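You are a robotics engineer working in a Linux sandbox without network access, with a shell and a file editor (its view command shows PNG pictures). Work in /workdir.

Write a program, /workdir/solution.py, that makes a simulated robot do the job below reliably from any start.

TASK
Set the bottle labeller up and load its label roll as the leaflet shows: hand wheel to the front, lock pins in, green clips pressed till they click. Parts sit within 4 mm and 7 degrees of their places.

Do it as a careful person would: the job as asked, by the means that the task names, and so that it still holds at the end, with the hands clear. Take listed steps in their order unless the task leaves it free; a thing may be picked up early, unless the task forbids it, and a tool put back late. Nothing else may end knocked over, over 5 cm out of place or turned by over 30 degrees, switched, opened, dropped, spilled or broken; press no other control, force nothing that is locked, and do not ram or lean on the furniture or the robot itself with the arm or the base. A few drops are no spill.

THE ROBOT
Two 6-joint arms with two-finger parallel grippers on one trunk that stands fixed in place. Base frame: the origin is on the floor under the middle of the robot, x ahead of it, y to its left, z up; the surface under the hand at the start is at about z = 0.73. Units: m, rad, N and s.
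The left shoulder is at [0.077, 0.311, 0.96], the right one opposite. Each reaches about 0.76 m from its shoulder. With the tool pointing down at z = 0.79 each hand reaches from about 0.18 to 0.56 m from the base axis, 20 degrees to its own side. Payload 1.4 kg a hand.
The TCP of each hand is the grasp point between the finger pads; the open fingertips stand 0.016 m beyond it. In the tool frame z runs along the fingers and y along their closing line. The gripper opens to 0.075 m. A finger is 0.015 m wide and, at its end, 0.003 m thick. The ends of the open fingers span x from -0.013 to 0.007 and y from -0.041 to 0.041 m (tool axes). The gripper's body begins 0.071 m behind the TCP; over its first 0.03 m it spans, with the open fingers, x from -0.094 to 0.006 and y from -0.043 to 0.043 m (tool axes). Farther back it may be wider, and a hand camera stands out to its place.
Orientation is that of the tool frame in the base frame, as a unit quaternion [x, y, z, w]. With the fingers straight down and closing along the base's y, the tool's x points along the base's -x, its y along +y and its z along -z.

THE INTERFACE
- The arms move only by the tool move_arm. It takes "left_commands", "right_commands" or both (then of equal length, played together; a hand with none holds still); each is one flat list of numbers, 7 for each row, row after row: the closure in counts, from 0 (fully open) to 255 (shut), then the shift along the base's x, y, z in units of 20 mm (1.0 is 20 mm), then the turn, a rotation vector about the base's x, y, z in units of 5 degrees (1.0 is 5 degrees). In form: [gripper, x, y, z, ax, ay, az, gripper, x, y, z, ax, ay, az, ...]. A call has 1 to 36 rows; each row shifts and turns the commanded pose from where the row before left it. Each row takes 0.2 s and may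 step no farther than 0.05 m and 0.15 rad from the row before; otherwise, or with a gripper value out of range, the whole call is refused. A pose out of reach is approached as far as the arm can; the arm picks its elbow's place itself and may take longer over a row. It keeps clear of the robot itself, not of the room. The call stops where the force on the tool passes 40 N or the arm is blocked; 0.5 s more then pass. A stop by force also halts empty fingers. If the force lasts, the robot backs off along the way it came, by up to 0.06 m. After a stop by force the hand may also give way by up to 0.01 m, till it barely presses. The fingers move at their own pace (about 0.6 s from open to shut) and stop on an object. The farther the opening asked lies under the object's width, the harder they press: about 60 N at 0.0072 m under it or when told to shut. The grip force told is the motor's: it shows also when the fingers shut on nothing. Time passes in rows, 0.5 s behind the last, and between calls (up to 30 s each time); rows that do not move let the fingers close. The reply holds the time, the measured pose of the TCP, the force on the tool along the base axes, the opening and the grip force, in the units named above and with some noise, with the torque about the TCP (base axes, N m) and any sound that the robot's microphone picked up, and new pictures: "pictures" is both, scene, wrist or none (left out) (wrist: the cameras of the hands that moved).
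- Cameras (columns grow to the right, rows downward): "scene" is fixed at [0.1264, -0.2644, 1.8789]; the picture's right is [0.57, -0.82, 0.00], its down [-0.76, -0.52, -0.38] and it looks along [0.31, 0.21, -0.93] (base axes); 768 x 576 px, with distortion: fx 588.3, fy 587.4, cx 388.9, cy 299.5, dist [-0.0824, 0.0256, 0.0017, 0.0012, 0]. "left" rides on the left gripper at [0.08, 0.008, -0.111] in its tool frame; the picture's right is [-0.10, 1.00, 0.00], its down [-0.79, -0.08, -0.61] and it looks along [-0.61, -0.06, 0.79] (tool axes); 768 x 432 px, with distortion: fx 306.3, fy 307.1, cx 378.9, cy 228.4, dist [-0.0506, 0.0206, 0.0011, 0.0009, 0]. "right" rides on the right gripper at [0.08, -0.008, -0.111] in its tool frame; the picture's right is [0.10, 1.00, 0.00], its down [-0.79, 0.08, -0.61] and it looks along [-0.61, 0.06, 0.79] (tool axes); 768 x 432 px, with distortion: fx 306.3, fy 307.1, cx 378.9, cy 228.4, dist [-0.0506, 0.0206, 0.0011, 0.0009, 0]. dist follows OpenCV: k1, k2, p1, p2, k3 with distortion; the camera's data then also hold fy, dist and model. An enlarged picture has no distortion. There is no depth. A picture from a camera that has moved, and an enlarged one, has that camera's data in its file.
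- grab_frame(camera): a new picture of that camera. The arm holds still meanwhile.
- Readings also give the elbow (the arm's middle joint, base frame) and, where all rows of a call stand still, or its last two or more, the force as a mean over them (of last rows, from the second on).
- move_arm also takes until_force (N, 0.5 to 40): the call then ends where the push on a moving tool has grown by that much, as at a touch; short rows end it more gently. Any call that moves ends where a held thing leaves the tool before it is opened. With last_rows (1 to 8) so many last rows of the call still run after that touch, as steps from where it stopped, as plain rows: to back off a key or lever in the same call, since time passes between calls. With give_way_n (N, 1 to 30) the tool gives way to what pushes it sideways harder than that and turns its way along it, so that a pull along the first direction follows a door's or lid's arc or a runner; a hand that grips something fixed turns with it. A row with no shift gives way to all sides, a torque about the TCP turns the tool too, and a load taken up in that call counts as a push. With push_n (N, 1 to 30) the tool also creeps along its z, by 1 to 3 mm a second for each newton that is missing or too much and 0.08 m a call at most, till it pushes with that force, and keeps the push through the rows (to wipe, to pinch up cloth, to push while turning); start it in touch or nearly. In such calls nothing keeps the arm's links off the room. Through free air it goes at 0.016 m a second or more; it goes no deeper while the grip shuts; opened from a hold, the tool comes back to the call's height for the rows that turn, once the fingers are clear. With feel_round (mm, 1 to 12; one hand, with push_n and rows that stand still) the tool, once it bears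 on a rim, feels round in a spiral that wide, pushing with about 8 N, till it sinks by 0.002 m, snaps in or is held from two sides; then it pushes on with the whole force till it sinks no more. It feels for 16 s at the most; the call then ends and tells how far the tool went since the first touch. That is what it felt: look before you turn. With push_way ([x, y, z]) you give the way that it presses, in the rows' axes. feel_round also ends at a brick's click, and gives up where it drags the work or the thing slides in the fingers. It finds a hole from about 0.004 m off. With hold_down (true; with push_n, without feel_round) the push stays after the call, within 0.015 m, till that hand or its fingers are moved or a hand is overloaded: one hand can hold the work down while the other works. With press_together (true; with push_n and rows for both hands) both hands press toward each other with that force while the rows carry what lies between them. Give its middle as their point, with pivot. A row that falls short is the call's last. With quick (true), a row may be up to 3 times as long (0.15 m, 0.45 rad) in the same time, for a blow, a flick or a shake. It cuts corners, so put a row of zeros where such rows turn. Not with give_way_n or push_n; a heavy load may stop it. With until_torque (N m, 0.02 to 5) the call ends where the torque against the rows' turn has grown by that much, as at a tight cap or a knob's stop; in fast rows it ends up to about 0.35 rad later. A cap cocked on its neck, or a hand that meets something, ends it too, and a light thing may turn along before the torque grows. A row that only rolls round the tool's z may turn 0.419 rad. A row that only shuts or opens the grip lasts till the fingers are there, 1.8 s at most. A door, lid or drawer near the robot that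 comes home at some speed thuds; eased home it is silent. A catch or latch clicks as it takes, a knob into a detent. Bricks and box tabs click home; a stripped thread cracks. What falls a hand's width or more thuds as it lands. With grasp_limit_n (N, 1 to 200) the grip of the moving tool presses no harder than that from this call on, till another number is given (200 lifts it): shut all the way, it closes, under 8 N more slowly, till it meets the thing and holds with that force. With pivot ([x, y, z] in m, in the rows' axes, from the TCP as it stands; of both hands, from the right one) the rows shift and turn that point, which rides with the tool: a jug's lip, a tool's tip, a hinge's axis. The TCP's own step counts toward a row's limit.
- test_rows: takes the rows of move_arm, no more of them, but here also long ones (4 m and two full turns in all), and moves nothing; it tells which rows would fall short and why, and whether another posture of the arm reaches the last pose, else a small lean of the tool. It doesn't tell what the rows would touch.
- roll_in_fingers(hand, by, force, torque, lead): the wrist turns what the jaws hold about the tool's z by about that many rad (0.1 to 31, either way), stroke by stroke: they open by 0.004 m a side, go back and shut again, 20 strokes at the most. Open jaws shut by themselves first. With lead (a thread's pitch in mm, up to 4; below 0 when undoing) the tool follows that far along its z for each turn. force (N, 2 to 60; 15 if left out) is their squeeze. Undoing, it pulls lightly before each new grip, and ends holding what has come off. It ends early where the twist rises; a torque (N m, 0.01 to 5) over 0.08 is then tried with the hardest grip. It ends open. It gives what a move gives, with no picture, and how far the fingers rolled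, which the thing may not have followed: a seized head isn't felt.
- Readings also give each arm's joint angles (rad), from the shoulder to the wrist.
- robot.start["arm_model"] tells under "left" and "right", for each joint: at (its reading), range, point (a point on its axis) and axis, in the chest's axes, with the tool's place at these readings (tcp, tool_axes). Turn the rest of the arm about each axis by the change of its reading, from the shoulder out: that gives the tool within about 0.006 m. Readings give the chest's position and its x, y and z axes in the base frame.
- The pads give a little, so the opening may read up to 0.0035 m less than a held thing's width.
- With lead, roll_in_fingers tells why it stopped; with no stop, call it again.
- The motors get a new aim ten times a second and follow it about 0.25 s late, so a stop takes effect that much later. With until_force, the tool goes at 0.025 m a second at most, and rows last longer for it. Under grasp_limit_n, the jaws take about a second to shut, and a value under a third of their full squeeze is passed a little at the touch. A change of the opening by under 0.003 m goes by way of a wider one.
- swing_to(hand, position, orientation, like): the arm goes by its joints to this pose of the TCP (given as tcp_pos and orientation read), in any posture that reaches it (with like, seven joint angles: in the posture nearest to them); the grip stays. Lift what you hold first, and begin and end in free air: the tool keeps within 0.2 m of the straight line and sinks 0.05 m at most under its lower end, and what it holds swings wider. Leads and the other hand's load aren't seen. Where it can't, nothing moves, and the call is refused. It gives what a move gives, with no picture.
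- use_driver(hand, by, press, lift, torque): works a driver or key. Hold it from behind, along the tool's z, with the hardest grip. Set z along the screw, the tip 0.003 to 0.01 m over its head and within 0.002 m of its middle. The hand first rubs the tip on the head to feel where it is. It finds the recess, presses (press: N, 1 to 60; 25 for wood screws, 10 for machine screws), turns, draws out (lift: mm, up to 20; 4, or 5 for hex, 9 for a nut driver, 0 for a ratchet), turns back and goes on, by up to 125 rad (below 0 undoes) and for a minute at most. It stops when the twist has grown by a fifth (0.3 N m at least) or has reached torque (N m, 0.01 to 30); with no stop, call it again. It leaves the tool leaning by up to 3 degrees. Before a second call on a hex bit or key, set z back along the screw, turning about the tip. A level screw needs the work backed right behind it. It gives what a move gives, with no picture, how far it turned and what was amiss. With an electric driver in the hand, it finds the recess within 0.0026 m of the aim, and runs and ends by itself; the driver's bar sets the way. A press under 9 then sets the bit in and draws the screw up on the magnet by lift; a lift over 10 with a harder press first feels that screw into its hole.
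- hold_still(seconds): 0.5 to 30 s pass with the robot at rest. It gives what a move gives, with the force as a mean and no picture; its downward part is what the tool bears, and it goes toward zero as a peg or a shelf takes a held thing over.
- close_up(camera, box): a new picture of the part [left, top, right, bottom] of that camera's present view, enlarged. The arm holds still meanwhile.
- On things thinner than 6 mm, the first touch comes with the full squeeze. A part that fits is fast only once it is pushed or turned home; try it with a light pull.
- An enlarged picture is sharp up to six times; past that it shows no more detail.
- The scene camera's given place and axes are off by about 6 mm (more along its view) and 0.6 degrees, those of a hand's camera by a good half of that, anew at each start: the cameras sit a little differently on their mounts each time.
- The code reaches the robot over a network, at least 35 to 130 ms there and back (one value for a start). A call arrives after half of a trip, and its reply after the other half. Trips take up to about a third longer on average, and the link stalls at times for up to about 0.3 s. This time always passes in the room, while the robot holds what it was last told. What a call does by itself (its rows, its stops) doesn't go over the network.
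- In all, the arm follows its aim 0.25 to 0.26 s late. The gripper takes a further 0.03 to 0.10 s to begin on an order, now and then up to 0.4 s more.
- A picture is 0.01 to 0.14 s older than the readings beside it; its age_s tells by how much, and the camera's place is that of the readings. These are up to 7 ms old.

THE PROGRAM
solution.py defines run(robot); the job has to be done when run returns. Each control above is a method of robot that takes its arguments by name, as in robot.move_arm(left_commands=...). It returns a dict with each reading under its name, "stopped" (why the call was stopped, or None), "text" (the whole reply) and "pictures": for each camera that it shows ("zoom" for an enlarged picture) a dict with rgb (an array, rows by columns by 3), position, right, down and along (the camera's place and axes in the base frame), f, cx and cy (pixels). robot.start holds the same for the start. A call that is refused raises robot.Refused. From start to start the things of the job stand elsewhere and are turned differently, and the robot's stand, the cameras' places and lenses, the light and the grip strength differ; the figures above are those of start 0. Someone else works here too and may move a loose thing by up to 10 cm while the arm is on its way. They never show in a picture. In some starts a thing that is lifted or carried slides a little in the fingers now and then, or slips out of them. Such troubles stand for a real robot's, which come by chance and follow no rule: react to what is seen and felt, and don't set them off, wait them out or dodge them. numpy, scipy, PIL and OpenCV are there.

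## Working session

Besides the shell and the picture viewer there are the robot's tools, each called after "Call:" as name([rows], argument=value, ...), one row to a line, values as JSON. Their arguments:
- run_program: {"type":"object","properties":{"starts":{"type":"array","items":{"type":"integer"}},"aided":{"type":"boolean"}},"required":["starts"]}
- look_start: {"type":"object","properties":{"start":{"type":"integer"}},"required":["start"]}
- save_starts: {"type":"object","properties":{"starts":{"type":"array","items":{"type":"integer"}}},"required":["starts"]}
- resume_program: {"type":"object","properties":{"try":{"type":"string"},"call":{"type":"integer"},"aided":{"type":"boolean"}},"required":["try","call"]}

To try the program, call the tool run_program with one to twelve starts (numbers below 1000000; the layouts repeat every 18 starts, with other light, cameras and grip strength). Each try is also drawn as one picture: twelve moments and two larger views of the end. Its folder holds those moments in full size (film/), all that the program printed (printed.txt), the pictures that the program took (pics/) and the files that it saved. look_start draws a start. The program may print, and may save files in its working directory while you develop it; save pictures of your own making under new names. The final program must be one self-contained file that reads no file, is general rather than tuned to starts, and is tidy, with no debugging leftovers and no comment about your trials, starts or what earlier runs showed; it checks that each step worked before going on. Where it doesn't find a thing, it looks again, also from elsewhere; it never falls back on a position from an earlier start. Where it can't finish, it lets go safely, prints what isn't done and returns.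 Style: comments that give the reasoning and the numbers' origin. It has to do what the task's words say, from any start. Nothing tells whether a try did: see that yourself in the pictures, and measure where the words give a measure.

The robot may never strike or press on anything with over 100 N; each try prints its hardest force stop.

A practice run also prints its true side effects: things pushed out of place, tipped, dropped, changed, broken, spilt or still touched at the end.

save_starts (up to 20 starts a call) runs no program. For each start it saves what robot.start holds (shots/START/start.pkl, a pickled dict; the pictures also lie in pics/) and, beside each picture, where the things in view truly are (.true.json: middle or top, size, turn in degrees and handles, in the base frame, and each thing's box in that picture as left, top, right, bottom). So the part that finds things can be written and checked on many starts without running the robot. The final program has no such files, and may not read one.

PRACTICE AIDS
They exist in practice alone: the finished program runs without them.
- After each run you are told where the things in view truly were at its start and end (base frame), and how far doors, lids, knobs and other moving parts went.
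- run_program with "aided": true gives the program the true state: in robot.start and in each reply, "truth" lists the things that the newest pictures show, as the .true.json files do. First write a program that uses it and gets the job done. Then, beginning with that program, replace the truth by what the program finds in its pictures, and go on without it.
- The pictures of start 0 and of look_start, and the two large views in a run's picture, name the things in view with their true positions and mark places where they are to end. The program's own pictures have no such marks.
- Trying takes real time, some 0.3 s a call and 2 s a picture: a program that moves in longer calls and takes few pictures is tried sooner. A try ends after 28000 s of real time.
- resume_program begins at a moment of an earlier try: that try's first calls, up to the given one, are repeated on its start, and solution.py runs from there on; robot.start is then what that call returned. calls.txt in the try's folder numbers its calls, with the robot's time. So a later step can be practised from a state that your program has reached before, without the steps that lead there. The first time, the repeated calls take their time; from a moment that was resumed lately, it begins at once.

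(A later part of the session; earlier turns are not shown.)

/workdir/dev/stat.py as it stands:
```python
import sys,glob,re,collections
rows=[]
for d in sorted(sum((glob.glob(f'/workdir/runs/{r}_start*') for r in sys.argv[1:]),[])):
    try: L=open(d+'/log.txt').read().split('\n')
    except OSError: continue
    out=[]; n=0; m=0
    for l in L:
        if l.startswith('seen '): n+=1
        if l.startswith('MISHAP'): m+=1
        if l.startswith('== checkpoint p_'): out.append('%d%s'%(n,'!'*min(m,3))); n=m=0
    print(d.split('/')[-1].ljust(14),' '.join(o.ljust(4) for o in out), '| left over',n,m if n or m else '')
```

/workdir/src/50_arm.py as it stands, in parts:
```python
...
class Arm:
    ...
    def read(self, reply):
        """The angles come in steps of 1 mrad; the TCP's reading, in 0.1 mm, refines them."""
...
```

Call:
run_program(starts=[112,113,114,115,116,117,118,119,120,121,122,123], aided=true)

```text
start 112: the program ran to its end; ended at 1090 s after 804 calls; force stops 0; side effects: none; picture: runs/035_start112/film.png
truly, at the start (base frame, m): yellow guide disc middle [0.427, 0.367, 0.772], turned -88.0 degrees; yellow guide disc middle [0.507, 0.37, 0.772], turned -88.0 degrees; label roll middle [0.495, 0.259, 0.766], turned -50.0 degrees; blue take-up spool middle [0.331, 0.05, 0.75], turned -60.0 degrees; red lock pin middle [0.616, 0.4, 0.77], turned -88.0 degrees; red lock pin middle [0.618, 0.345, 0.77], turned -88.0 degrees; side plate middle [0.55, -0.38, 0.765], turned -90.0 degrees; side plate middle [0.608, -0.38, 0.765], turned -90.0 degrees; orange drive roller middle [0.459, -0.457, 0.752], turned -55.0 degrees; black roller middle [0.372, -0.34, 0.757], turned 90.0 degrees; white peel plate middle [0.43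, -0.273, 0.756], turned -90.0 degrees; green axle clip middle [0.55, -0.277, 0.745], turned -90.0 degrees; green axle clip middle [0.608, -0.277, 0.745], turned -90.0 degrees; roller board middle [0.49, -0.345, 0.74], turned -90.0 degrees; pink cleaning cloth middle [0.43, 0.573, 0.755]; labeller base middle [0.52, -0.025, 0.782], turned -90.0 degrees
truly, at the end (base frame, m): yellow guide disc middle [0.544, 0.093, 0.814], turned -90.0 degrees; yellow guide disc middle [0.507, 0.37, 0.772], turned -88.0 degrees; label roll middle [0.52, 0.093, 0.814], turned -90.0 degrees; blue take-up spool middle [0.52, 0.01, 0.814], turned -90.0 degrees; red lock pin middle [0.616, 0.4, 0.77], turned -88.0 degrees; red lock pin middle [0.618, 0.345, 0.77], turned -88.0 degrees; side plate middle [0.576, -0.12, 0.767], turned -90.0 degrees; side plate middle [0.464, -0.12, 0.767], turned -90.0 degrees; orange drive roller middle [0.512, -0.148, 0.781], turned -90.0 degrees; black roller middle [0.52, -0.109, 0.781], turned 90.0 degrees; white peel plate middle [0.52, -0.075, 0.781], turned -90.0 degrees; green axle clip middle [0.464, -0.128, 0.797], turned -90.0 degrees; green axle clip middle [0.576, -0.128, 0.797], turned -89.0 degrees; pink cleaning cloth middle [0.43, 0.573, 0.755]; roller board middle [0.49, -0.345, 0.74], turned -90.0 degrees; reel board middle [0.534, 0.321, 0.748], turned -88.0 degrees
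black roller: the black roller slipped out of the fingers
black roller: the black roller was not found
label roll: the label roll slipped out of the fingers
spool: the spool slipped out of the fingers

start 113: the program ran to its end; ended at 1709 s after 1051 calls; force stops 0; side effects: none; picture: runs/035_start113/film.png
truly, at the start (base frame, m): yellow guide disc middle [0.401, 0.285, 0.772], turned -95.0 degrees; yellow guide disc middle [0.481, 0.278, 0.772], turned -95.0 degrees; label roll middle [0.413, 0.178, 0.766], turned -95.0 degrees; blue take-up spool middle [0.613, 0.184, 0.758], turned 150.0 degrees; red lock pin middle [0.592, 0.294, 0.77], turned -95.0 degrees; red lock pin middle [0.588, 0.24, 0.77], turned -95.0 degrees; side plate middle [0.55, -0.48, 0.765], turned -90.0 degrees; side plate middle [0.608, -0.48, 0.765], turned -90.0 degrees; orange drive roller middle [0.382, -0.59, 0.75], turned -169.0 degrees; black roller middle [0.386, -0.229, 0.744], turned 18.0 degrees; white peel plate middle [0.43, -0.373, 0.756], turned -90.0 degrees; green axle clip middle [0.554, -0.354, 0.745], turned -107.0 degrees; green axle clip middle [0.608, -0.377, 0.745], turned -90.0 degrees; pink cleaning cloth middle [0.43, 0.473, 0.755]; washing tray middle [0.52, 0.47, 0.742], turned -90.0 degrees; roller board middle [0.49, -0.445, 0.74], turned -90.0 degrees
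truly, at the end (base frame, m): yellow guide disc middle [0.544, -0.007, 0.814], turned -90.0 degrees; yellow guide disc middle [0.493, -0.007, 0.814], turned 96.0 degrees; label roll middle [0.52, -0.007, 0.814], turned -90.0 degrees; blue take-up spool middle [0.786, 0.118, 0.75], turned 164.0 degrees; red lock pin middle [0.592, 0.294, 0.77], turned -94.0 degrees; red lock pin middle [0.588, 0.239, 0.77], turned -94.0 degrees; side plate middle [0.464, -0.22, 0.767], turned -90.0 degrees; side plate middle [0.576, -0.22, 0.767], turned -90.0 degrees; orange drive roller middle [0.512, -0.248, 0.781], turned -90.0 degrees; black roller middle [0.521, -0.208, 0.781], turned -90.0 degrees; white peel plate middle [0.521, -0.175, 0.781], turned -90.0 degrees; green axle clip middle [0.576, -0.228, 0.797], turned -90.0 degrees; green axle clip middle [0.663, -0.233, 0.737], turned -96.0 degrees; pink cleaning cloth middle [0.43, 0.473, 0.755]; roller board middle [0.489, -0.441, 0.74], turned -91.0 degrees; washing tray middle [0.52, 0.47, 0.742], turned -90.0 degrees
rear side plate: the side plate slipped out of the fingers
black roller: the black roller is not where it was
orange roller: the orange roller slipped out of the fingers
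rear clip: the green clip slipped out of the fingers
front clip: the green clip was not found
front clip: the green clip was not found
front clip: the green clip was not found
front clip: the green clip was not found
front clip: the green clip was not found
FAILED front clip
spool: the spool slipped out of the fingers
spool: the spool was not found
spool: the spool was not found
spool: the spool was not found
spool: the spool was not found
FAILED spool
outer disc: the guide disc slipped out of the fingers

start 114: the program ran to its end; ended at 2507 s after 1888 calls; force stops 0; side effects: none; picture: runs/035_start114/film.png
truly, at the start (base frame, m): yellow guide disc middle [0.335, 0.445, 0.772], turned -90.0 degrees; yellow guide disc middle [0.415, 0.445, 0.772], turned -90.0 degrees; label roll middle [0.396, 0.377, 0.766], turned -177.0 degrees; blue take-up spool middle [0.644, 0.354, 0.75], turned -44.0 degrees; red lock pin middle [0.525, 0.47, 0.77], turned -90.0 degrees; red lock pin middle [0.525, 0.415, 0.77], turned -90.0 degrees; side plate middle [0.502, -0.279, 0.765], turned -87.0 degrees; side plate middle [0.56, -0.277, 0.765], turned -87.0 degrees; orange drive roller middle [0.45, -0.384, 0.751], turned 140.0 degrees; black roller middle [0.38, -0.242, 0.76], turned -87.0 degrees; white peel plate middle [0.377, -0.178, 0.756], turned -87.0 degrees; green axle clip middle [0.497, -0.177, 0.745], turned -87.0 degrees; green axle clip middle [0.555, -0.174, 0.745], turned -87.0 degrees; labeller base middle [0.47, 0.075, 0.782], turned -90.0 degrees; reel board middle [0.44, 0.395, 0.748], turned -90.0 degrees; roller board middle [0.44, -0.247, 0.74], turned -87.0 degrees
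truly, at the end (base frame, m): yellow guide disc middle [0.445, 0.193, 0.814], turned -89.0 degrees; yellow guide disc middle [0.494, 0.193, 0.814], turned -90.0 degrees; label roll middle [0.47, 0.193, 0.814], turned 90.0 degrees; blue take-up spool middle [0.47, 0.11, 0.814], turned -90.0 degrees; red lock pin middle [0.423, 0.229, 0.747], turned -32.0 degrees; red lock pin middle [0.434, 0.194, 0.831], turned -67.0 degrees; side plate middle [0.526, -0.02, 0.767], turned -90.0 degrees; side plate middle [0.414, -0.02, 0.767], turned -90.0 degrees; orange drive roller middle [0.463, -0.048, 0.781], turned 90.0 degrees; black roller middle [0.47, -0.008, 0.781], turned -90.0 degrees; white peel plate middle [0.458, -0.026, 0.783], turned -90.0 degrees; green axle clip middle [0.582, -0.038, 0.743], turned -31.0 degrees; green axle clip middle [0.526, -0.028, 0.797], turned -90.0 degrees; reel board middle [0.439, 0.394, 0.748], turned -90.0 degrees; roller board middle [0.441, -0.247, 0.74], turned -87.0 degrees; pink cleaning cloth middle [0.385, 0.675, 0.752]
peel plate: the peel plate slipped out of the fingers
peel plate: the peel plate lies so that no hand can take it
peel plate: the peel plate lies so that it can't be taken for its place
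peel plate: the peel plate lies so that no hand can take it
peel plate: the left hand can't get to where it should be
FAILED peel plate
rear clip: the green clip slipped out of the fingers
rear clip: the green clip did not stay in its place
front clip: the green clip was not found
front clip: the green clip was not found
front clip: the green clip was not found
front clip: the green clip was not found
front clip: the green clip was not found
FAILED front clip
inner disc: the guide disc slipped out of the fingers
inner disc: the guide disc does not go in
inner disc: the guide disc does not go in
left lock pin: the lock pin slipped out of the fingers

start 115: the program ran to its end; ended at 1455 s after 1015 calls; force stops 0; side effects: none; picture: runs/035_start115/film.png
truly, at the start (base frame, m): yellow guide disc middle [0.382, 0.361, 0.772], turned -94.0 degrees; yellow guide disc middle [0.462, 0.356, 0.772], turned -94.0 degrees; label roll middle [0.395, 0.255, 0.766], turned -94.0 degrees; blue take-up spool middle [0.515, 0.329, 0.758], turned -166.0 degrees; red lock pin middle [0.573, 0.374, 0.77], turned -94.0 degrees; red lock pin middle [0.57, 0.319, 0.77], turned -94.0 degrees; side plate middle [0.55, -0.38, 0.765], turned -90.0 degrees; side plate middle [0.608, -0.38, 0.765], turned -90.0 degrees; orange drive roller middle [0.41, -0.479, 0.751], turned -25.0 degrees; black roller middle [0.344, -0.177, 0.744], turned -33.0 degrees; white peel plate middle [0.43, -0.273, 0.756], turned -90.0 degrees; green axle clip middle [0.55, -0.277, 0.745], turned -90.0 degrees; green axle clip middle [0.608, -0.277, 0.745], turned -90.0 degrees; roller board middle [0.49, -0.345, 0.74], turned -90.0 degrees; labeller base middle [0.52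, -0.025, 0.782], turned -90.0 degrees; reel board middle [0.484, 0.305, 0.748], turned -94.0 degrees
truly, at the end (base frame, m): yellow guide disc middle [0.544, 0.093, 0.814], turned -90.0 degrees; yellow guide disc middle [0.462, 0.356, 0.772], turned -94.0 degrees; label roll middle [0.52, 0.093, 0.814], turned -90.0 degrees; blue take-up spool middle [0.52, 0.01, 0.814], turned -90.0 degrees; red lock pin middle [0.573, 0.374, 0.77], turned -94.0 degrees; red lock pin middle [0.57, 0.319, 0.77], turned -94.0 degrees; side plate middle [0.576, -0.12, 0.767], turned -90.0 degrees; side plate middle [0.464, -0.12, 0.767], turned -90.0 degrees; orange drive roller middle [0.512, -0.149, 0.781], turned -90.0 degrees; black roller middle [0.52, -0.108, 0.781], turned -90.0 degrees; white peel plate middle [0.521, -0.075, 0.781], turned -90.0 degrees; green axle clip middle [0.576, -0.128, 0.797], turned -90.0 degrees; green axle clip middle [0.48, -0.14, 0.802], turned -93.0 degrees; pink cleaning cloth middle [0.43, 0.573, 0.755]; roller board middle [0.491, -0.345, 0.74], turned -90.0 degrees; reel board middle [0.484, 0.305, 0.748], turned -94.0 degrees
black roller: the black roller slipped out of the fingers
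front clip: the green clip slipped out of the fingers
front clip: the green clip was not found
front clip: the green clip was not found
front clip: the green clip was not found
front clip: the green clip was not found
FAILED front clip
label roll: the label roll slipped out of the fingers
spool: the fingers missed the spool
spool: the spool slipped out of the fingers

start 116: the program ran to its end; ended at 1977 s after 1390 calls; force stops 0; side effects: none; picture: runs/035_start116/film.png
truly, at the start (base frame, m): yellow guide disc middle [0.389, 0.404, 0.772], turned -90.0 degrees; yellow guide disc middle [0.469, 0.404, 0.772], turned -90.0 degrees; label roll middle [0.447, 0.305, 0.766], turned -97.0 degrees; blue take-up spool middle [0.339, 0.305, 0.754], turned 73.0 degrees; red lock pin middle [0.579, 0.43, 0.77], turned -90.0 degrees; red lock pin middle [0.58, 0.375, 0.77], turned -90.0 degrees; side plate middle [0.55, -0.33, 0.765], turned -90.0 degrees; side plate middle [0.608, -0.33, 0.765], turned -90.0 degrees; orange drive roller middle [0.428, -0.357, 0.76], turned -90.0 degrees; black roller middle [0.47, -0.445, 0.744], turned 66.0 degrees; white peel plate middle [0.43, -0.223, 0.756], turned -90.0 degrees; green axle clip middle [0.55, -0.227, 0.745], turned -90.0 degrees; green axle clip middle [0.608, -0.227, 0.745], turned -90.0 degrees; pink cleaning cloth middle [0.43, 0.623, 0.755]; reel board middle [0.495, 0.355, 0.748], turned -90.0 degrees; washing tray middle [0.52, 0.62, 0.742], turned -90.0 degrees
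truly, at the end (base frame, m): yellow guide disc middle [0.544, 0.143, 0.814], turned -90.0 degrees; yellow guide disc middle [0.496, 0.143, 0.814], turned -90.0 degrees; label roll middle [0.52, 0.143, 0.814], turned -90.0 degrees; blue take-up spool middle [0.52, 0.06, 0.814], turned 90.0 degrees; red lock pin middle [0.579, 0.43, 0.77], turned -90.0 degrees; red lock pin middle [0.58, 0.375, 0.77], turned -90.0 degrees; side plate middle [0.576, -0.07, 0.767], turned -90.0 degrees; side plate middle [0.464, -0.07, 0.767], turned -90.0 degrees; orange drive roller middle [0.513, -0.098, 0.781], turned -90.0 degrees; black roller middle [0.52, -0.058, 0.781], turned 90.0 degrees; white peel plate middle [0.521, -0.025, 0.781], turned -90.0 degrees; green axle clip middle [0.522, -0.169, 0.737], turned -2.0 degrees; green axle clip middle [0.576, -0.078, 0.797], turned -89.0 degrees; reel board middle [0.495, 0.355, 0.748], turned -90.0 degrees; roller board middle [0.49, -0.295, 0.74], turned -90.0 degrees; pink cleaning cloth middle [0.43, 0.623, 0.755]
rear side plate: the side plate slipped out of the fingers
rear side plate: the side plate does not go in
orange roller: the orange roller slipped out of the fingers
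rear clip: the green clip slipped out of the fingers
front clip: the green clip lies so that no hand can take it
front clip: the green clip lies so that no hand can take it
front clip: the green clip lies so that no hand can take it
front clip: the green clip lies so that no hand can take it
front clip: the green clip lies so that no hand can take it
FAILED front clip
spool: the spool slipped out of the fingers
outer disc: the guide disc slipped out of the fingers

start 117: the program ran to its end; ended at 895 s after 570 calls; force stops 0; side effects: none; picture: runs/035_start117/film.png
truly, at the start (base frame, m): yellow guide disc middle [0.385, 0.407, 0.772], turned -98.0 degrees; yellow guide disc middle [0.465, 0.395, 0.772], turned -98.0 degrees; label roll middle [0.437, 0.276, 0.766], turned 74.0 degrees; blue take-up spool middle [0.65, 0.424, 0.754], turned 95.0 degrees; red lock pin middle [0.577, 0.404, 0.77], turned -98.0 degrees; red lock pin middle [0.569, 0.349, 0.77], turned -98.0 degrees; side plate middle [0.549, -0.33, 0.765], turned -89.0 degrees; side plate middle [0.607, -0.329, 0.765], turned -89.0 degrees; orange drive roller middle [0.488, -0.449, 0.75], turned 165.0 degrees; black roller middle [0.375, -0.113, 0.744], turned 92.0 degrees; white peel plate middle [0.427, -0.225, 0.756], turned -89.0 degrees; green axle clip middle [0.548, -0.227, 0.745], turned -89.0 degrees; green axle clip middle [0.591, -0.197, 0.745], turned -77.0 degrees; pink cleaning cloth middle [0.43, 0.623, 0.755]; reel board middle [0.482, 0.342, 0.748], turned -98.0 degrees; roller board middle [0.489, -0.296, 0.74], turned -89.0 degrees
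truly, at the end (base frame, m): yellow guide disc middle [0.495, 0.143, 0.814], turned -89.0 degrees; yellow guide disc middle [0.544, 0.143, 0.814], turned -90.0 degrees; label roll middle [0.52, 0.143, 0.814], turned 90.0 degrees; blue take-up spool middle [0.519, 0.06, 0.814], turned 90.0 degrees; red lock pin middle [0.484, 0.144, 0.831], turned -78.0 degrees; red lock pin middle [0.484, 0.364, 0.745], turned -44.0 degrees; side plate middle [0.576, -0.07, 0.767], turned -90.0 degrees; side plate middle [0.495, -0.069, 0.752], turned -90.0 degrees; orange drive roller middle [0.488, -0.443, 0.751], turned 165.0 degrees; black roller middle [0.375, -0.113, 0.744], turned 92.0 degrees; white peel plate middle [0.427, -0.225, 0.756], turned -89.0 degrees; green axle clip middle [0.547, -0.227, 0.745], turned -89.0 degrees; green axle clip middle [0.59, -0.197, 0.745], turned -77.0 degrees; reel board middle [0.481, 0.342, 0.748], turned -98.0 degrees; roller board middle [0.488, -0.296, 0.74], turned -89.0 degrees; pink cleaning cloth middle [0.43, 0.623, 0.755]
front side plate: the side plate slipped out of the fingers
front side plate: the side plate lies so that no hand can take it
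front side plate: the side plate lies so that no hand can take it
front side plate: the side plate lies so that no hand can take it
front side plate: the side plate lies so that no hand can take it
FAILED front side plate
inner disc: the guide disc slipped out of the fingers
outer disc: the fingers did not get round the guide disc
left lock pin: the lock pin slipped out of the fingers
right lock pin: the lock pin lies so that no hand can take it
right lock pin: the lock pin lies so that no hand can take it
right lock pin: the lock pin lies so that no hand can take it
right lock pin: the lock pin lies so that no hand can take it
right lock pin: the lock pin lies so that no hand can take it
FAILED right lock pin

start 118: the program ran to its end; ended at 2045 s after 1525 calls; force stops 0; side effects: none; picture: runs/035_start118/film.png
truly, at the start (base frame, m): yellow guide disc middle [0.397, 0.367, 0.772], turned -93.0 degrees; yellow guide disc middle [0.477, 0.362, 0.772], turned -93.0 degrees; label roll middle [0.411, 0.261, 0.766], turned -93.0 degrees; blue take-up spool middle [0.351, 0.264, 0.758], turned -6.0 degrees; red lock pin middle [0.588, 0.38, 0.77], turned -93.0 degrees; red lock pin middle [0.585, 0.325, 0.77], turned -93.0 degrees; side plate middle [0.548, -0.378, 0.765], turned -88.0 degrees; side plate middle [0.606, -0.376, 0.765], turned -88.0 degrees; orange drive roller middle [0.358, -0.443, 0.752], turned -138.0 degrees; black roller middle [0.374, -0.115, 0.744], turned 15.0 degrees; white peel plate middle [0.423, -0.276, 0.756], turned -88.0 degrees; green axle clip middle [0.537, -0.264, 0.745], turned -134.0 degrees; green axle clip middle [0.601, -0.273, 0.745], turned -88.0 degrees; pink cleaning cloth middle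 [0.43, 0.573, 0.755]; reel board middle [0.499, 0.311, 0.748], turned -93.0 degrees; washing tray middle [0.52, 0.57, 0.742], turned -90.0 degrees
truly, at the end (base frame, m): yellow guide disc middle [0.544, 0.093, 0.814], turned -90.0 degrees; yellow guide disc middle [0.477, 0.362, 0.772], turned -93.0 degrees; label roll middle [0.52, 0.093, 0.814], turned -90.0 degrees; blue take-up spool middle [0.519, 0.01, 0.814], turned -90.0 degrees; red lock pin middle [0.588, 0.38, 0.77], turned -93.0 degrees; red lock pin middle [0.585, 0.325, 0.77], turned -93.0 degrees; side plate middle [0.576, -0.12, 0.767], turned -90.0 degrees; side plate middle [0.464, -0.12, 0.767], turned -90.0 degrees; orange drive roller middle [0.513, -0.148, 0.781], turned -90.0 degrees; black roller middle [0.52, -0.108, 0.781], turned -90.0 degrees; white peel plate middle [0.428, -0.255, 0.744], turned 92.0 degrees; green axle clip middle [0.576, -0.128, 0.797], turned -90.0 degrees; green axle clip middle [0.464, -0.128, 0.797], turned -90.0 degrees; pink cleaning cloth middle [0.43, 0.573, 0.755]; roller board middle [0.488, -0.346, 0.74], turned -88.0 degrees; reel board middle [0.499, 0.311, 0.748], turned -93.0 degrees
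making way: the green clip is not where it was
black roller: the black roller slipped out of the fingers
peel plate: the peel plate does not go in
peel plate: the peel plate is not where it was
peel plate: the peel plate lies so that no hand can take it
peel plate: the peel plate lies so that no hand can take it
peel plate: the peel plate slipped out of the fingers
FAILED peel plate
front clip: the green clip lies so that no hand can take it
front clip: the green clip slipped out of the fingers
label roll: the label roll slipped out of the fingers
spool: the spool slipped out of the fingers

start 119: the program ran to its end; ended at 1317 s after 670 calls; force stops 0; side effects: none; picture: runs/035_start119/film.png
truly, at the start (base frame, m): yellow guide disc middle [0.386, 0.367, 0.772], turned -88.0 degrees; yellow guide disc middle [0.466, 0.369, 0.772], turned -88.0 degrees; label roll middle [0.468, 0.256, 0.766], turned 88.0 degrees; blue take-up spool middle [0.37, 0.083, 0.75], turned 93.0 degrees; red lock pin middle [0.575, 0.397, 0.77], turned -88.0 degrees; red lock pin middle [0.576, 0.342, 0.77], turned -88.0 degrees; side plate middle [0.55, -0.38, 0.765], turned -90.0 degrees; side plate middle [0.608, -0.38, 0.765], turned -90.0 degrees; orange drive roller middle [0.345, -0.406, 0.752], turned 0.0 degrees; black roller middle [0.516, -0.498, 0.744], turned 96.0 degrees; white peel plate middle [0.43, -0.273, 0.756], turned -90.0 degrees; green axle clip middle [0.539, -0.262, 0.745], turned -127.0 degrees; green axle clip middle [0.608, -0.277, 0.745], turned -90.0 degrees; roller board middle [0.49, -0.345, 0.74], turned -90.0 degrees; pink cleaning cloth middle [0.43, 0.573, 0.755]; reel board middle [0.492, 0.319, 0.748], turned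 -88.0 degrees
truly, at the end (base frame, m): yellow guide disc middle [0.544, 0.093, 0.814], turned -90.0 degrees; yellow guide disc middle [0.495, 0.093, 0.814], turned -90.0 degrees; label roll middle [0.52, 0.093, 0.814], turned 90.0 degrees; blue take-up spool middle [0.52, 0.01, 0.814], turned 90.0 degrees; red lock pin middle [0.484, 0.093, 0.831], turned -128.0 degrees; red lock pin middle [0.483, 0.01, 0.831], turned -128.0 degrees; side plate middle [0.575, -0.12, 0.768], turned -90.0 degrees; side plate middle [0.59, -0.12, 0.767], turned -90.0 degrees; orange drive roller middle [0.345, -0.406, 0.752], turned 0.0 degrees; black roller middle [0.516, -0.498, 0.744], turned 96.0 degrees; white peel plate middle [0.43, -0.273, 0.756], turned -90.0 degrees; green axle clip middle [0.539, -0.262, 0.745], turned -127.0 degrees; green axle clip middle [0.608, -0.277, 0.745], turned -90.0 degrees; pink cleaning cloth middle [0.43, 0.573, 0.755]; roller board middle [0.49, -0.345, 0.74], turned -90.0 degrees; reel board middle [0.491, 0.319, 0.748], turned -88.0 degrees
rear side plate: the side plate slipped out of the fingers
front side plate: the side plate lies so that no hand can take it
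front side plate: the side plate lies so that no hand can take it
front side plate: the side plate is not where it was
front side plate: the side plate lies so that no hand can take it
front side plate: the side plate lies so that no hand can take it
FAILED front side plate
spool: the spool slipped out of the fingers
spool: the spool is not where it was
outer disc: the guide disc slipped out of the fingers

start 120: the program ran to its end; ended at 916 s after 627 calls; force stops 0; side effects: none; picture: runs/035_start120/film.png
truly, at the start (base frame, m): yellow guide disc middle [0.401, 0.297, 0.772], turned -88.0 degrees; yellow guide disc middle [0.481, 0.3, 0.772], turned -88.0 degrees; label roll middle [0.479, 0.222, 0.766], turned -11.0 degrees; blue take-up spool middle [0.346, 0.193, 0.754], turned 140.0 degrees; red lock pin middle [0.59, 0.329, 0.77], turned -88.0 degrees; red lock pin middle [0.592, 0.274, 0.77], turned -88.0 degrees; side plate middle [0.55, -0.43, 0.765], turned -90.0 degrees; side plate middle [0.608, -0.43, 0.765], turned -90.0 degrees; orange drive roller middle [0.382, -0.423, 0.752], turned -85.0 degrees; black roller middle [0.394, -0.519, 0.744], turned -92.0 degrees; white peel plate middle [0.43, -0.323, 0.756], turned -90.0 degrees; green axle clip middle [0.55, -0.327, 0.745], turned -90.0 degrees; green axle clip middle [0.608, -0.327, 0.745], turned -90.0 degrees; roller board middle [0.49, -0.395, 0.74], turned -90.0 degrees; labeller base middle [0.52, -0.075, 0.782], turned -90.0 degrees; reel board middle [0.507, 0.251, 0.748], turned -88.0 degrees
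truly, at the end (base frame, m): yellow guide disc middle [0.495, 0.043, 0.814], turned -89.0 degrees; yellow guide disc middle [0.544, 0.043, 0.814], turned -90.0 degrees; label roll middle [0.52, 0.043, 0.814], turned 90.0 degrees; blue take-up spool middle [0.52, -0.04, 0.814], turned 90.0 degrees; red lock pin middle [0.484, -0.04, 0.831], turned 23.0 degrees; red lock pin middle [0.484, 0.043, 0.831], turned -114.0 degrees; side plate middle [0.576, -0.17, 0.767], turned -90.0 degrees; side plate middle [0.426, -0.167, 0.742], turned -90.0 degrees; orange drive roller middle [0.382, -0.423, 0.752], turned -85.0 degrees; black roller middle [0.394, -0.519, 0.744], turned -92.0 degrees; white peel plate middle [0.43, -0.323, 0.756], turned -90.0 degrees; green axle clip middle [0.55, -0.327, 0.745], turned -90.0 degrees; green axle clip middle [0.608, -0.327, 0.745], turned -90.0 degrees; pink cleaning cloth middle [0.43, 0.523, 0.755]; roller board middle [0.49, -0.395, 0.74], turned -90.0 degrees; washing tray middle [0.52, 0.52, 0.742], turned -90.0 degrees
front side plate: the side plate slipped out of the fingers
front side plate: the side plate lies so that no hand can take it
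front side plate: the side plate lies so that no hand can take it
front side plate: the side plate lies so that no hand can take it
front side plate: the side plate lies so that no hand can take it
FAILED front side plate
inner disc: the guide disc slipped out of the fingers
left lock pin: the lock pin slipped out of the fingers

start 121: the program ran to its end; ended at 1141 s after 808 calls; force stops 0; side effects: none; picture: runs/035_start121/film.png
truly, at the start (base frame, m): yellow guide disc middle [0.387, 0.252, 0.772], turned -89.0 degrees; yellow guide disc middle [0.467, 0.253, 0.772], turned -89.0 degrees; label roll middle [0.409, 0.147, 0.766], turned -89.0 degrees; blue take-up spool middle [0.481, 0.156, 0.758], turned -61.0 degrees; red lock pin middle [0.577, 0.28, 0.77], turned -89.0 degrees; red lock pin middle [0.578, 0.225, 0.77], turned -89.0 degrees; side plate middle [0.536, -0.482, 0.765], turned -88.0 degrees; side plate middle [0.594, -0.48, 0.765], turned -88.0 degrees; orange drive roller middle [0.443, -0.56, 0.752], turned 30.0 degrees; black roller middle [0.363, -0.296, 0.744], turned 176.0 degrees; white peel plate middle [0.413, -0.378, 0.756], turned -88.0 degrees; green axle clip middle [0.533, -0.379, 0.745], turned -88.0 degrees; green axle clip middle [0.591, -0.377, 0.745], turned -88.0 degrees; pink cleaning cloth middle [0.43, 0.473, 0.755]; washing tray middle [0.52, 0.47, 0.742], turned -90.0 degrees; reel board middle [0.493, 0.203, 0.748], turned -89.0 degrees
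truly, at the end (base frame, m): yellow guide disc middle [0.544, -0.007, 0.814], turned -90.0 degrees; yellow guide disc middle [0.467, 0.253, 0.772], turned -89.0 degrees; label roll middle [0.52, -0.007, 0.814], turned 90.0 degrees; blue take-up spool middle [0.52, -0.09, 0.814], turned -90.0 degrees; red lock pin middle [0.577, 0.28, 0.77], turned -89.0 degrees; red lock pin middle [0.578, 0.225, 0.77], turned -89.0 degrees; side plate middle [0.576, -0.22, 0.767], turned -90.0 degrees; side plate middle [0.464, -0.22, 0.767], turned -90.0 degrees; orange drive roller middle [0.512, -0.248, 0.781], turned -167.0 degrees; black roller middle [0.52, -0.208, 0.781], turned 90.0 degrees; white peel plate middle [0.52, -0.175, 0.781], turned -90.0 degrees; green axle clip middle [0.576, -0.228, 0.797], turned -90.0 degrees; green axle clip middle [0.464, -0.228, 0.797], turned -90.0 degrees; pink cleaning cloth middle [0.43, 0.473, 0.755]; roller board middle [0.475, -0.449, 0.74], turned -88.0 degrees; washing tray middle [0.52, 0.47, 0.742], turned -90.0 degrees
black roller: the black roller slipped out of the fingers
black roller: the black roller slipped out of the fingers
front clip: the green clip slipped out of the fingers
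label roll: the label roll slipped out of the fingers
label roll: the label roll slipped out of the fingers
spool: the spool slipped out of the fingers

start 122: the program ran to its end; ended at 5509 s after 4336 calls; force stops 0; side effects: none; picture: runs/035_start122/film.png
truly, at the start (base frame, m): yellow guide disc middle [0.352, 0.443, 0.772], turned -88.0 degrees; yellow guide disc middle [0.432, 0.446, 0.772], turned -88.0 degrees; label roll middle [0.428, 0.364, 0.766], turned -28.0 degrees; blue take-up spool middle [0.309, 0.193, 0.75], turned 71.0 degrees; red lock pin middle [0.541, 0.474, 0.77], turned -88.0 degrees; red lock pin middle [0.543, 0.419, 0.77], turned -88.0 degrees; side plate middle [0.498, -0.281, 0.765], turned -90.0 degrees; side plate middle [0.556, -0.281, 0.765], turned -90.0 degrees; orange drive roller middle [0.378, -0.37, 0.751], turned -18.0 degrees; black roller middle [0.378, -0.238, 0.76], turned -90.0 degrees; white peel plate middle [0.378, -0.174, 0.756], turned -90.0 degrees; green axle clip middle [0.498, -0.178, 0.745], turned -90.0 degrees; green axle clip middle [0.556, -0.178, 0.745], turned -90.0 degrees; labeller base middle [0.47, 0.075, 0.782], turned -90.0 degrees; roller board middle [0.438, -0.246, 0.74], turned -90.0 degrees; reel board middle [0.459, 0.396, 0.748], turned -88.0 degrees
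truly, at the end (base frame, m): yellow guide disc middle [0.494, 0.193, 0.814], turned -90.0 degrees; yellow guide disc middle [0.444, 0.193, 0.814], turned 88.0 degrees; label roll middle [0.47, 0.193, 0.814], turned -90.0 degrees; blue take-up spool middle [0.469, 0.11, 0.814], turned 90.0 degrees; red lock pin middle [0.541, 0.474, 0.77], turned -88.0 degrees; red lock pin middle [0.543, 0.419, 0.77], turned -88.0 degrees; side plate middle [0.412, -0.019, 0.768], turned -90.0 degrees; side plate middle [0.449, -0.021, 0.751], turned -90.0 degrees; orange drive roller middle [0.459, -0.05, 0.772], turned 0.0 degrees; black roller middle [0.472, -0.008, 0.77], turned 94.0 degrees; white peel plate middle [0.481, 0.024, 0.776], turned -91.0 degrees; green axle clip middle [0.635, -0.04, 0.737], turned -57.0 degrees; green axle clip middle [0.527, -0.183, 0.745], turned -85.0 degrees; reel board middle [0.459, 0.396, 0.748], turned -88.0 degrees; roller board middle [0.438, -0.246, 0.74], turned -90.0 degrees; pink cleaning cloth middle [0.38, 0.673, 0.755]
rear side plate: the side plate slipped out of the fingers
front side plate: the right arm was stopped on its way
front side plate: the side plate lies so that no hand can take it
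front side plate: the side plate lies so that no hand can take it
black roller: the black roller did not stay in its place
black roller: the black roller did not stay in its place
black roller: the black roller did not stay in its place
black roller: the black roller did not stay in its place
black roller: the black roller did not stay in its place
FAILED black roller
orange roller: the orange roller slipped out of the fingers
orange roller: the orange roller did not stay in its place
orange roller: the orange roller did not stay in its place
orange roller: the orange roller did not stay in its place
orange roller: the orange roller did not stay in its place
FAILED orange roller
rear clip: the green clip slipped out of the fingers
rear clip: the green clip does not go in
rear clip: the green clip does not go in
rear clip: the green clip does not go in
rear clip: the green clip does not go in
FAILED rear clip
front clip: the green clip does not go in
front clip: the green clip does not go in
front clip: the green clip does not go in
front clip: the green clip does not go in
front clip: the green clip does not go in
FAILED front clip
spool: the spool slipped out of the fingers
outer disc: the guide disc slipped out of the fingers

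start 123: the program ran to its end; ended at 1735 s after 1047 calls; force stops 0; side effects: none; picture: runs/035_start123/film.png
truly, at the start (base frame, m): yellow guide disc middle [0.4, 0.302, 0.772], turned -89.0 degrees; yellow guide disc middle [0.48, 0.303, 0.772], turned -89.0 degrees; label roll middle [0.482, 0.219, 0.766], turned 138.0 degrees; blue take-up spool middle [0.377, 0.055, 0.75], turned 6.0 degrees; red lock pin middle [0.59, 0.329, 0.77], turned -89.0 degrees; red lock pin middle [0.591, 0.274, 0.77], turned -89.0 degrees; side plate middle [0.554, -0.427, 0.765], turned -86.0 degrees; side plate middle [0.611, -0.424, 0.765], turned -86.0 degrees; orange drive roller middle [0.434, -0.462, 0.76], turned -86.0 degrees; black roller middle [0.401, -0.531, 0.744], turned -91.0 degrees; white peel plate middle [0.427, -0.329, 0.756], turned -86.0 degrees; green axle clip middle [0.552, -0.311, 0.745], turned 50.0 degrees; green axle clip middle [0.605, -0.321, 0.745], turned -86.0 degrees; pink cleaning cloth middle [0.43, 0.523, 0.755]; reel board middle [0.506, 0.253, 0.748], turned -89.0 degrees; washing tray middle [0.52, 0.52, 0.742], turned -90.0 degrees
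truly, at the end (base frame, m): yellow guide disc middle [0.495, 0.043, 0.814], turned 91.0 degrees; yellow guide disc middle [0.544, 0.043, 0.814], turned -90.0 degrees; label roll middle [0.52, 0.043, 0.814], turned 90.0 degrees; blue take-up spool middle [0.138, 0.157, 0.066], turned -53.0 degrees; red lock pin middle [0.473, 0.076, 0.747], turned -69.0 degrees; red lock pin middle [0.484, 0.043, 0.831], turned -126.0 degrees; side plate middle [0.576, -0.17, 0.767], turned -90.0 degrees; side plate middle [0.464, -0.17, 0.767], turned -90.0 degrees; orange drive roller middle [0.512, -0.198, 0.781], turned -90.0 degrees; black roller middle [0.52, -0.158, 0.781], turned -90.0 degrees; white peel plate middle [0.521, -0.125, 0.781], turned -90.0 degrees; green axle clip middle [0.576, -0.178, 0.797], turned 90.0 degrees; green axle clip middle [0.67, -0.204, 0.737], turned -87.0 degrees; pink cleaning cloth middle [0.43, 0.523, 0.755]; roller board middle [0.491, -0.397, 0.74], turned -86.0 degrees; washing tray middle [0.52, 0.52, 0.742], turned -90.0 degrees
peel plate: the peel plate slipped out of the fingers
rear clip: the green clip slipped out of the fingers
rear clip: the fingers did not get round the green clip
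front clip: the green clip lies so that no hand can take it
front clip: the green clip lies so that no hand can take it
front clip: the green clip lies so that no hand can take it
front clip: the green clip lies so that no hand can take it
front clip: the green clip lies so that no hand can take it
FAILED front clip
inner disc: the guide disc slipped out of the fingers
spool: the spool is not where it was
spool: the spool was not found
spool: the spool was not found
spool: the spool was not found
spool: the spool was not found
FAILED spool
left lock pin: the lock pin slipped out of the fingers
```

```bash
cd /workdir; cat > dev/dstat.py <<'E'
import sys,glob,re
for d in sorted(sum((glob.glob(f'/workdir/runs/{r}_start*') for r in sys.argv[1:]),[])):
    L=open(d+'/log.txt').read().split('\n'); base=[l for l in L if l.startswith('BASE')][0]; b=[float(x) for x in re.findall(r'-?\d+\.?\d*',base)[:2]]
    print(d.split('_')[-1],'base',b); cur=[]
    for l in L:
        if l.startswith('DROPPING'):
            v=[float(x) for x in re.findall(r'-?\d+\.?\d*',l)]; cur.append('DROP(%.0f,%.0f,%.0f)'%(v[0]-b[0],v[1]-b[1],v[2]-730))
        if l.startswith('STOPPED') and 'left the tool' in l and not cur: cur.append('NATURAL')
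        if l.startswith('TRUTH'):
            t=' '.join('(%.0f,%.0f,%.0f y%.0f t%s)'%(c[0]*1e3-b[0],c[1]*1e3-b[1],c[2]*1e3-730,y or 0,t) for c,y,t in eval(l[6:]))
            if not any(t==c for c in cur): cur.append(t)
        if l.startswith('route') and 'place for' in l: cur.append('detour')
        if l.startswith('FAILED'): cur.append('**FAILED**')
        if l.startswith('== checkpoint p_'):
            if cur: print('   ',l.split()[2][2:],*cur[:5],*cur[5:][-1:])
            cur=[]
E
python3 dev/dstat.py 035
```

```text
start112 base [519.0, -31.1]
    black_roller DROP(-11,-122,134) (-7,-127,75 y90 t5)
    front_clip DROP(-63,-90,98)
    label_roll DROP(-54,217,161) (-33,205,29 y-85 t58)
    spool DROP(-113,45,90) (-89,52,25 y-92 t26)
start113 base [524.0, -123.0]
    rear_side_plate DROP(4,-362,128)
    front_side_plate (4,-350,35 y-90 t0) (52,-97,37 y-90 t0)
    orange_roller DROP(-46,-284,125) (-51,-278,40 y-137 t28)
    rear_clip DROP(52,-106,135)
    front_clip (54,-105,67 y-90 t2) (139,-110,7 y-96 t180) **FAILED**
    spool DROP(70,296,168) (262,241,20 y164 t45) **FAILED**
    outer_disc DROP(-65,177,162) (20,116,84 y-90 t0) (-98,219,8 y-155 t84)
start114 base [469.8, 78.2]
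    front_side_plate DROP(-60,-104,84)
    peel_plate DROP(-17,-117,138) (-10,-112,76 y-84 t10) **FAILED**
    rear_clip DROP(60,-98,117)
    front_clip (110,-116,13 y-30 t170) (56,-106,67 y-90 t0) **FAILED**
    inner_disc DROP(-70,114,86)
    outer_disc (-174,366,14 y-90 t108) (24,115,84 y-90 t23)
    left_lock_pin DROP(-28,131,195)
start115 base [523.2, -25.6]
    black_roller DROP(-17,-78,112) (-8,-75,67 y-77 t57)
    front_clip DROP(-49,-110,164) (53,-102,67 y-90 t0) (-43,-114,72 y-93 t0) **FAILED**
    label_roll DROP(-150,282,90) (-140,282,37 y-94 t1)
    spool DROP(-105,33,88) (-94,32,25 y-87 t25)
start116 base [523.2, 21.3]
    rear_side_plate DROP(37,-101,133) (39,-122,37 y-87 t0) (59,-351,20 y-92 t90)
    front_side_plate detour detour
    orange_roller DROP(-18,-108,91) (-11,-119,51 y-90 t22)
    rear_clip DROP(52,-155,135)
    front_clip (-1,-190,7 y-2 t180) (53,-99,67 y-89 t0) **FAILED**
    spool DROP(-126,179,166) (-143,179,20 y81 t4)
    outer_disc DROP(-60,236,158) (21,122,84 y-90 t0) (-56,236,43 y-91 t15)
start117 base [521.8, 27.7]
    front_side_plate DROP(-64,-99,102) (54,-98,37 y-90 t0) (-27,-97,22 y-90 t106) **FAILED**
    inner_disc DROP(-93,184,150)
    outer_disc (-131,185,4 y-169 t90) (22,115,84 y-90 t1)
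    left_lock_pin DROP(20,324,176)
    right_lock_pin (-38,116,101 y-78 t0) (-38,336,15 y-44 t90) **FAILED**
start118 base [523.1, -29.2]
    black_roller DROP(-6,-82,90) (-2,-79,51 y-90 t0)
    peel_plate (-95,-226,14 y92 t109) **FAILED**
    front_clip (55,-99,67 y-90 t2) (80,-244,15 y-88 t0) DROP(72,-244,134) (55,-99,67 y-90 t2) (77,-244,15 y-83 t0)
    label_roll DROP(-129,290,106) (-119,290,37 y-93 t0)
    spool DROP(-95,37,93) (-147,40,28 y-89 t90)
start119 base [521.1, -29.3]
    rear_side_plate DROP(51,-96,102)
    front_side_plate (54,-91,38 y-90 t3) (69,-91,37 y-90 t19) detour **FAILED**
    spool DROP(-131,72,83) (-126,73,20 y92 t0) (-216,30,20 y-26 t155)
    outer_disc DROP(-60,237,187) (23,122,84 y-90 t0) (-93,208,8 y-46 t95)
start120 base [523.3, -75.1]
    front_side_plate DROP(-70,-101,98) (53,-95,37 y-90 t0) (-96,-92,12 y-90 t107) **FAILED**
    inner_disc DROP(-108,308,190)
    outer_disc (-117,450,35 y-93 t88) (21,118,84 y-90 t9)
    left_lock_pin DROP(-44,112,183)
    right_lock_pin (-52,-4,16 y101 t90) (-39,118,101 y-114 t0) detour
start121 base [516.5, -130.9]
    black_roller NATURAL (-0,-84,67 y91 t27) DROP(2,-76,98) (4,-77,51 y90 t22)
    orange_roller detour
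    front_clip DROP(-58,-95,118) (60,-97,67 y-90 t0) (-52,-97,68 y-90 t0)
    label_roll DROP(-113,181,132) (-100,197,29 y-72 t2) (-78,133,30 y-99 t90)
    spool DROP(-117,33,98) (-120,66,20 y-100 t44)
start122 base [473.2, 73.6]
    rear_side_plate DROP(49,-100,102)
    front_side_plate (52,-94,38 y-90 t4) (71,-97,37 y-93 t22)
    black_roller **FAILED**
    orange_roller DROP(-93,-434,126) (-113,-424,22 y-90 t89) **FAILED**
    rear_clip DROP(54,-97,117) **FAILED**
    front_clip **FAILED**
    spool DROP(-119,53,89) (-127,55,20 y85 t7)
    outer_disc DROP(-91,118,135) (21,119,84 y-90 t11) (-131,119,4 y-90 t90)
start123 base [520.3, -77.5]
    front_side_plate DROP(-60,-96,99)
    peel_plate DROP(-107,-253,162) (-98,-252,31 y-85 t5)
    rear_clip DROP(60,-112,139)
    front_clip (58,-100,67 y90 t2) (150,-126,7 y-87 t180) **FAILED**
    inner_disc DROP(-92,117,88)
    spool (-382,234,-664 y-53 t90) **FAILED**
    outer_disc (-120,128,4 y-89 t90) (24,120,84 y-90 t0)
    left_lock_pin DROP(-22,156,222)
```

```bash
cd /workdir; python3 dev/stat.py 035; awk '/p_orange_roller/{f=1} /is not where it was/{if(f&&n++>=0){print; exit}} f' runs/035_start118/log.txt | grep -v -E "^(held|bearings|fingers|ways|close)" | sed -e 's/  */ /g; s/\[ /[/g' | awk '/snap/{s=$2; next} /truth-est/{e=$0; next} /^(seen|line up)/{print $0, "#"s, e; next} {print}' | cut -c1-120 | head -90
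```

```text
035_start112   1    1    1!!  1    1    1    0    1    1!   1!   | left over 0 
035_start113   1!   1    1!   1!   1    0!   0!!! 1    1    0!!! 1!   | left over 0 
035_start114   1    1    1    1    1!!! 4!!  0!!! 13!!! 1    1    1    1!   | left over 0 
035_start115   1    1    1!   2    1    2    0!!! 1    1!   1!!  | left over 0 
035_start116   7!!  4    1    0!   1    2!   0!!! 1    1    1!   1!   | left over 0 
035_start117   1    0!!! 1!   1    1    1!   1!   0!!! | left over 0 
035_start118   2    1!   0!   1    10!!! 1    1!!  1    1!   1!   | left over 0 
035_start119   1!   0!!! 1    1    1!!  1!   1    1    | left over 0 
035_start120   1    0!!! 1!   1    1    1    1!   2    | left over 0 
035_start121   1    1    0!!  2    1    1    0!   2    1!!  1!   | left over 0 
035_start122   3!   1!!! 5!!! 4!!! 1    24!!! 30!!! 1    1    1!   1!   | left over 0 
035_start123   1    1    1    1    1!   1!!  0!!! 1!   1    0!!! 1    1!   | left over 0 
== checkpoint p_orange_roller call 319 t 457.60 cpu 116 01:20:29
route peel plate 0.00 right peel plate
plan 0.00 25.00
sight peel plate 0.98 370 score 141.00 seen 0.98 tint 1.00 1.00 [424.1 -279.2 756.9] [2.2 -0.2 -0.1 0.1 0. 0. ]
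plan 0.00 25.00
sight peel plate 0.99 464 score 179.60 seen 0.98 tint 0.98 0.98 [423.3 -278.4 756.9] [-1.1 1. 0. 1.2 0.2 -0. ]
gap 2.80 54.70
== checkpoint t_peel_plate call 335 t 479.00 cpu 121 01:21:05
line up [4.8 -0.5 41.8 -1. -5.1 -0.5] #44  truth-est [-1.6 4.7 -6.3] elbow 1.25
line up [8.8 2.7 36.1 0.6 -6.2 -0.3] #45  truth-est [1.5 4.6 -6.6] elbow 1.25
line up [9. 2.6 36.2 0.5 -6.3 -0.1] #46  truth-est [1.3 4.7 -6.7] elbow 1.25
line up [9.6 2.9 36.6 -0.3 -5.6 -0.1] #47  truth-est [0.7 4.4 -6.1] elbow 1.20
engaged [9.9 3.3 35.3 -0. -6.1 -0.1]
shoved 27 4 -5 1.5 [11.6 2.4 34.7 0.4 -6.6 -0.2]
shoved 27 4 -5 3.0 [10.4 3.8 34.2 0.4 -6.6 -0. ]
shoved 32 -7 -5 0.5 [-2.4 1. 32.7 0.4 -6.1 -0.2]
shoved 32 -7 -5 0.5 [-8.6 -1.1 30.4 -0.3 -4.6 0.1]
shoved 22 0 0 1.5 [-1.1 -0.8 17.6 -0.5 0.3 -0.2]
shoved 10 0 0 1.5 [-1. -1.4 10.1 -0.2 0.5 -0.2]
shoved 2 0 0 1.5 [-2.2 0.6 9.6 -0.4 0.3 0.1]
shoved 2 0 0 3.0 [-1.4 -1.1 9.5 -0.3 0.4 -0.1]
shoved 7 -9 0 0.5 [-4.1 1.6 9.4 0.5 -1.3 -0.2]
shoved 7 -9 0 0.5 [-5.6 1.4 8.3 0.2 -0.9 0.2]
shoved 7 -9 0 0.5 [-6.1 0.7 8. 0.1 -0.8 0.1]
shoved 7 -9 0 0.5 [-7.1 0.8 7.8 0. -0.6 0.2]
shoved 0 0 0 1.5 [-1.2 -0.3 9.2 -0.3 0.2 -0.1]
shoved 1 0 0 3.0 [-1.6 -0.5 8.8 -0.3 0.2 -0.1]
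shoved 7 9 0 0.5 [0. -0.9 11.5 -0.6 1.6 0.2]
shoved 7 9 0 0.5 [0.9 -0.8 11.8 -0.5 1.5 0. ]
shoved 7 9 0 0.5 [1.5 -0.9 11.9 -0.5 1.5 0.1]
shoved 7 9 0 0.5 [2. -0.4 12.3 -0.4 1.4 -0. ]
shoved 7 9 0 0.5 [2.6 -0.2 12.6 -0.3 1.3 -0. ]
shoved 5 0 0 1.5 [-1.9 1.4 11. 0. 0.4 0.5]
shoved 3 0 0 3.0 [-1.3 -1.5 9.3 -0.1 0.5 0. ]
seen [-0.2 0.6 9.3 1.2 0.3 0.6] #48  truth-est [0.4 3.6 -6.8] elbow 1.14
line up [0.1 -1.5 32.9 0.1 -3.4 -0.3] #49  truth-est [0.2 3.7 -5.4] elbow 1.21
line up [0.6 -1.3 31.4 -2. -4. -0.4] #50  truth-est [0.6 4.5 -4.9] elbow 1.22
line up [9.1 0.1 32. 0.3 -4.7 -0.3] #51  truth-est [0.1 4.2 -4.5] elbow 1.22
line up [6.7 0. 31.8 0.2 -4.3 0. ] #52  truth-est [-0.4 4.2 -5.3] elbow 1.22
engaged [4.9 -0.9 23.1 -0.1 -3.6 -0.1]
shoved 15 4 -5 1.5 [5.9 0.7 14.9 0.2 -5.6 -0.1]
shoved 7 4 -5 1.5 [6.5 -0.9 13.8 0.1 -5.5 -0.2]
shoved 6 4 -5 3.0 [5.5 1. 13.5 0.1 -5.5 0.1]
shoved 12 -7 -5 0.5 [0.9 1.1 14.4 0.5 -6.7 -0.2]
shoved 12 -7 -5 0.5 [-0.6 0.8 12.9 0.3 -6.4 -0.1]
shoved 12 -7 -5 0.5 [-2.4 0.7 12.4 -0.1 -6.2 0.1]
shoved 12 -7 -5 0.5 [-4.1 0.5 12.2 -0.3 -5.9 0.2]
shoved 12 -7 -5 0.5 [-5.2 0.6 12. -0.5 -5.8 0.3]
shoved 4 0 0 1.5 [11.3 -1.4 14.9 0.3 -3.2 -0.8]
shoved 7 0 0 3.0 [9.5 1.5 15.1 0.1 -3. -0.3]
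shoved 13 -9 0 0.5 [0.2 0.9 17. 0.1 -2.4 -0.3]
shoved 13 -9 0 0.5 [-1.2 1. 15.6 -0.1 -2.1 -0.2]
shoved 13 -9 0 0.5 [-3.1 0.3 15.5 -0.3 -1.7 -0.1]
shoved 13 -9 0 0.5 [-4.6 0.4 15.5 -0.5 -1.5 0.1]
shoved 13 -9 0 0.5 [-6.7 0.3 15.8 -0.7 -1.1 0.2]
shoved 8 0 0 1.5 [-1. -1.9 6.8 -0.3 -0.5 -0.5]
shoved 0 0 0 1.5 [-0.4 -1.4 5.8 -0.3 -0.4 -0.4]
shoved 0 0 0 3.0 [-0.9 -1.6 5.5 -0.3 -0.3 -0.2]
shoved 4 9 0 0.5 [1.4 -1.4 8. -0.5 1.2 -0.2]
shoved 4 9 0 0.5 [2.3 -1.3 8.4 -0.5 1. -0.2]
shoved 4 9 0 0.5 [2.8 -1. 8.6 -0.4 0.9 -0.3]
shoved 4 9 0 0.5 [3.6 -0.8 8.7 -0.3 0.8 -0.3]
shoved 4 9 0 0.5 [4. -0.6 9.1 -0.2 0.8 -0.3]
shoved 1 0 0 1.5 [-1. 0.8 7.8 0.1 0. 0.2]
shoved 0 0 0 3.0 [-0.3 -1.4 6.3 -0.1 0.1 -0.1]
seen [-0.1 0.5 7.2 1.3 -0.1 0.6] #53  truth-est [-0.6 3.7 -5.7] elbow 1.16
line up [6.6 -1.9 47.5 0.2 -6.8 -0.9] #54  truth-est [1.6 4.2 -8. ] elbow 1.22
line up [9.4 2. 38.1 -0.2 -6.7 -0.2] #55  truth-est [1.8 5.3 -8.6] elbow 1.20
line up [9.9 2.4 38.4 0.1 -6.1 -0.2] #56  truth-est [1.4 4.9 -7.9] elbow 1.18
line up [9.9 2.6 38.7 0.1 -5.8 -0.1] #57  truth-est [1.4 4.6 -8.2] elbow 1.17
engaged [9.8 3. 37.8 -0.2 -5.9 -0.1]
shoved 30 4 -5 1.5 [10.2 2.1 37. 0.5 -6.6 -0.2]
shoved 29 4 -5 3.0 [9.2 2.8 36.3 0.4 -6.5 -0.1]
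shoved 34 -7 -5 0.5 [-4. 0.6 35.4 0.2 -5.7 -0. ]
shoved 34 -7 -5 0.5 [-9. 1.3 33.3 -0.3 -4.8 0.3]
shoved 25 0 0 1.5 [2.3 -1.4 26.9 -0.2 -0.8 -0.3]
shoved 19 0 0 1.5 [-0.2 0.3 25.6 -0.1 -0.4 0. ]
shoved 18 0 0 3.0 [0.5 -2. 22.3 -0.1 -0.2 -0.3]
shoved 14 0 0 1.5 [1.1 1.7 22.2 0. -0.8 0.1]
shoved 14 0 0 3.0 [2.1 -1. 21.7 0.1 -0.6 -0.3]
shoved 20 -9 0 0.5 [-2.8 1.6 23.3 0.5 -1.4 -0.2]
shoved 20 -9 0 0.5 [-4.6 1.3 22. 0.2 -1. 0. ]
shoved 20 -9 0 0.5 [-6.7 1. 21.6 -0.3 -0.7 0.2]
shoved 20 -9 0 0.5 [-20.1 -1.6 18.8 -0.6 2.4 0.4]
shoved 11 0 0 1.5 [-1.2 -1.4 12.1 -0.1 0.3 -0.2]
shoved 4 0 0 1.5 [-2.7 1. 11.5 -0.1 0.3 0.2]
shoved 4 0 0 3.0 [-1.2 -1.5 11.2 -0.1 0.2 -0.2]
shoved 9 9 0 0.5 [0.5 -1.4 13. -0.5 1.1 0. ]
shoved 9 9 0 0.5 [1.5 -1.2 13.5 -0.5 1.1 -0.1]
shoved 9 9 0 0.5 [2.1 -1.1 13.6 -0.4 1.1 -0.1]
```

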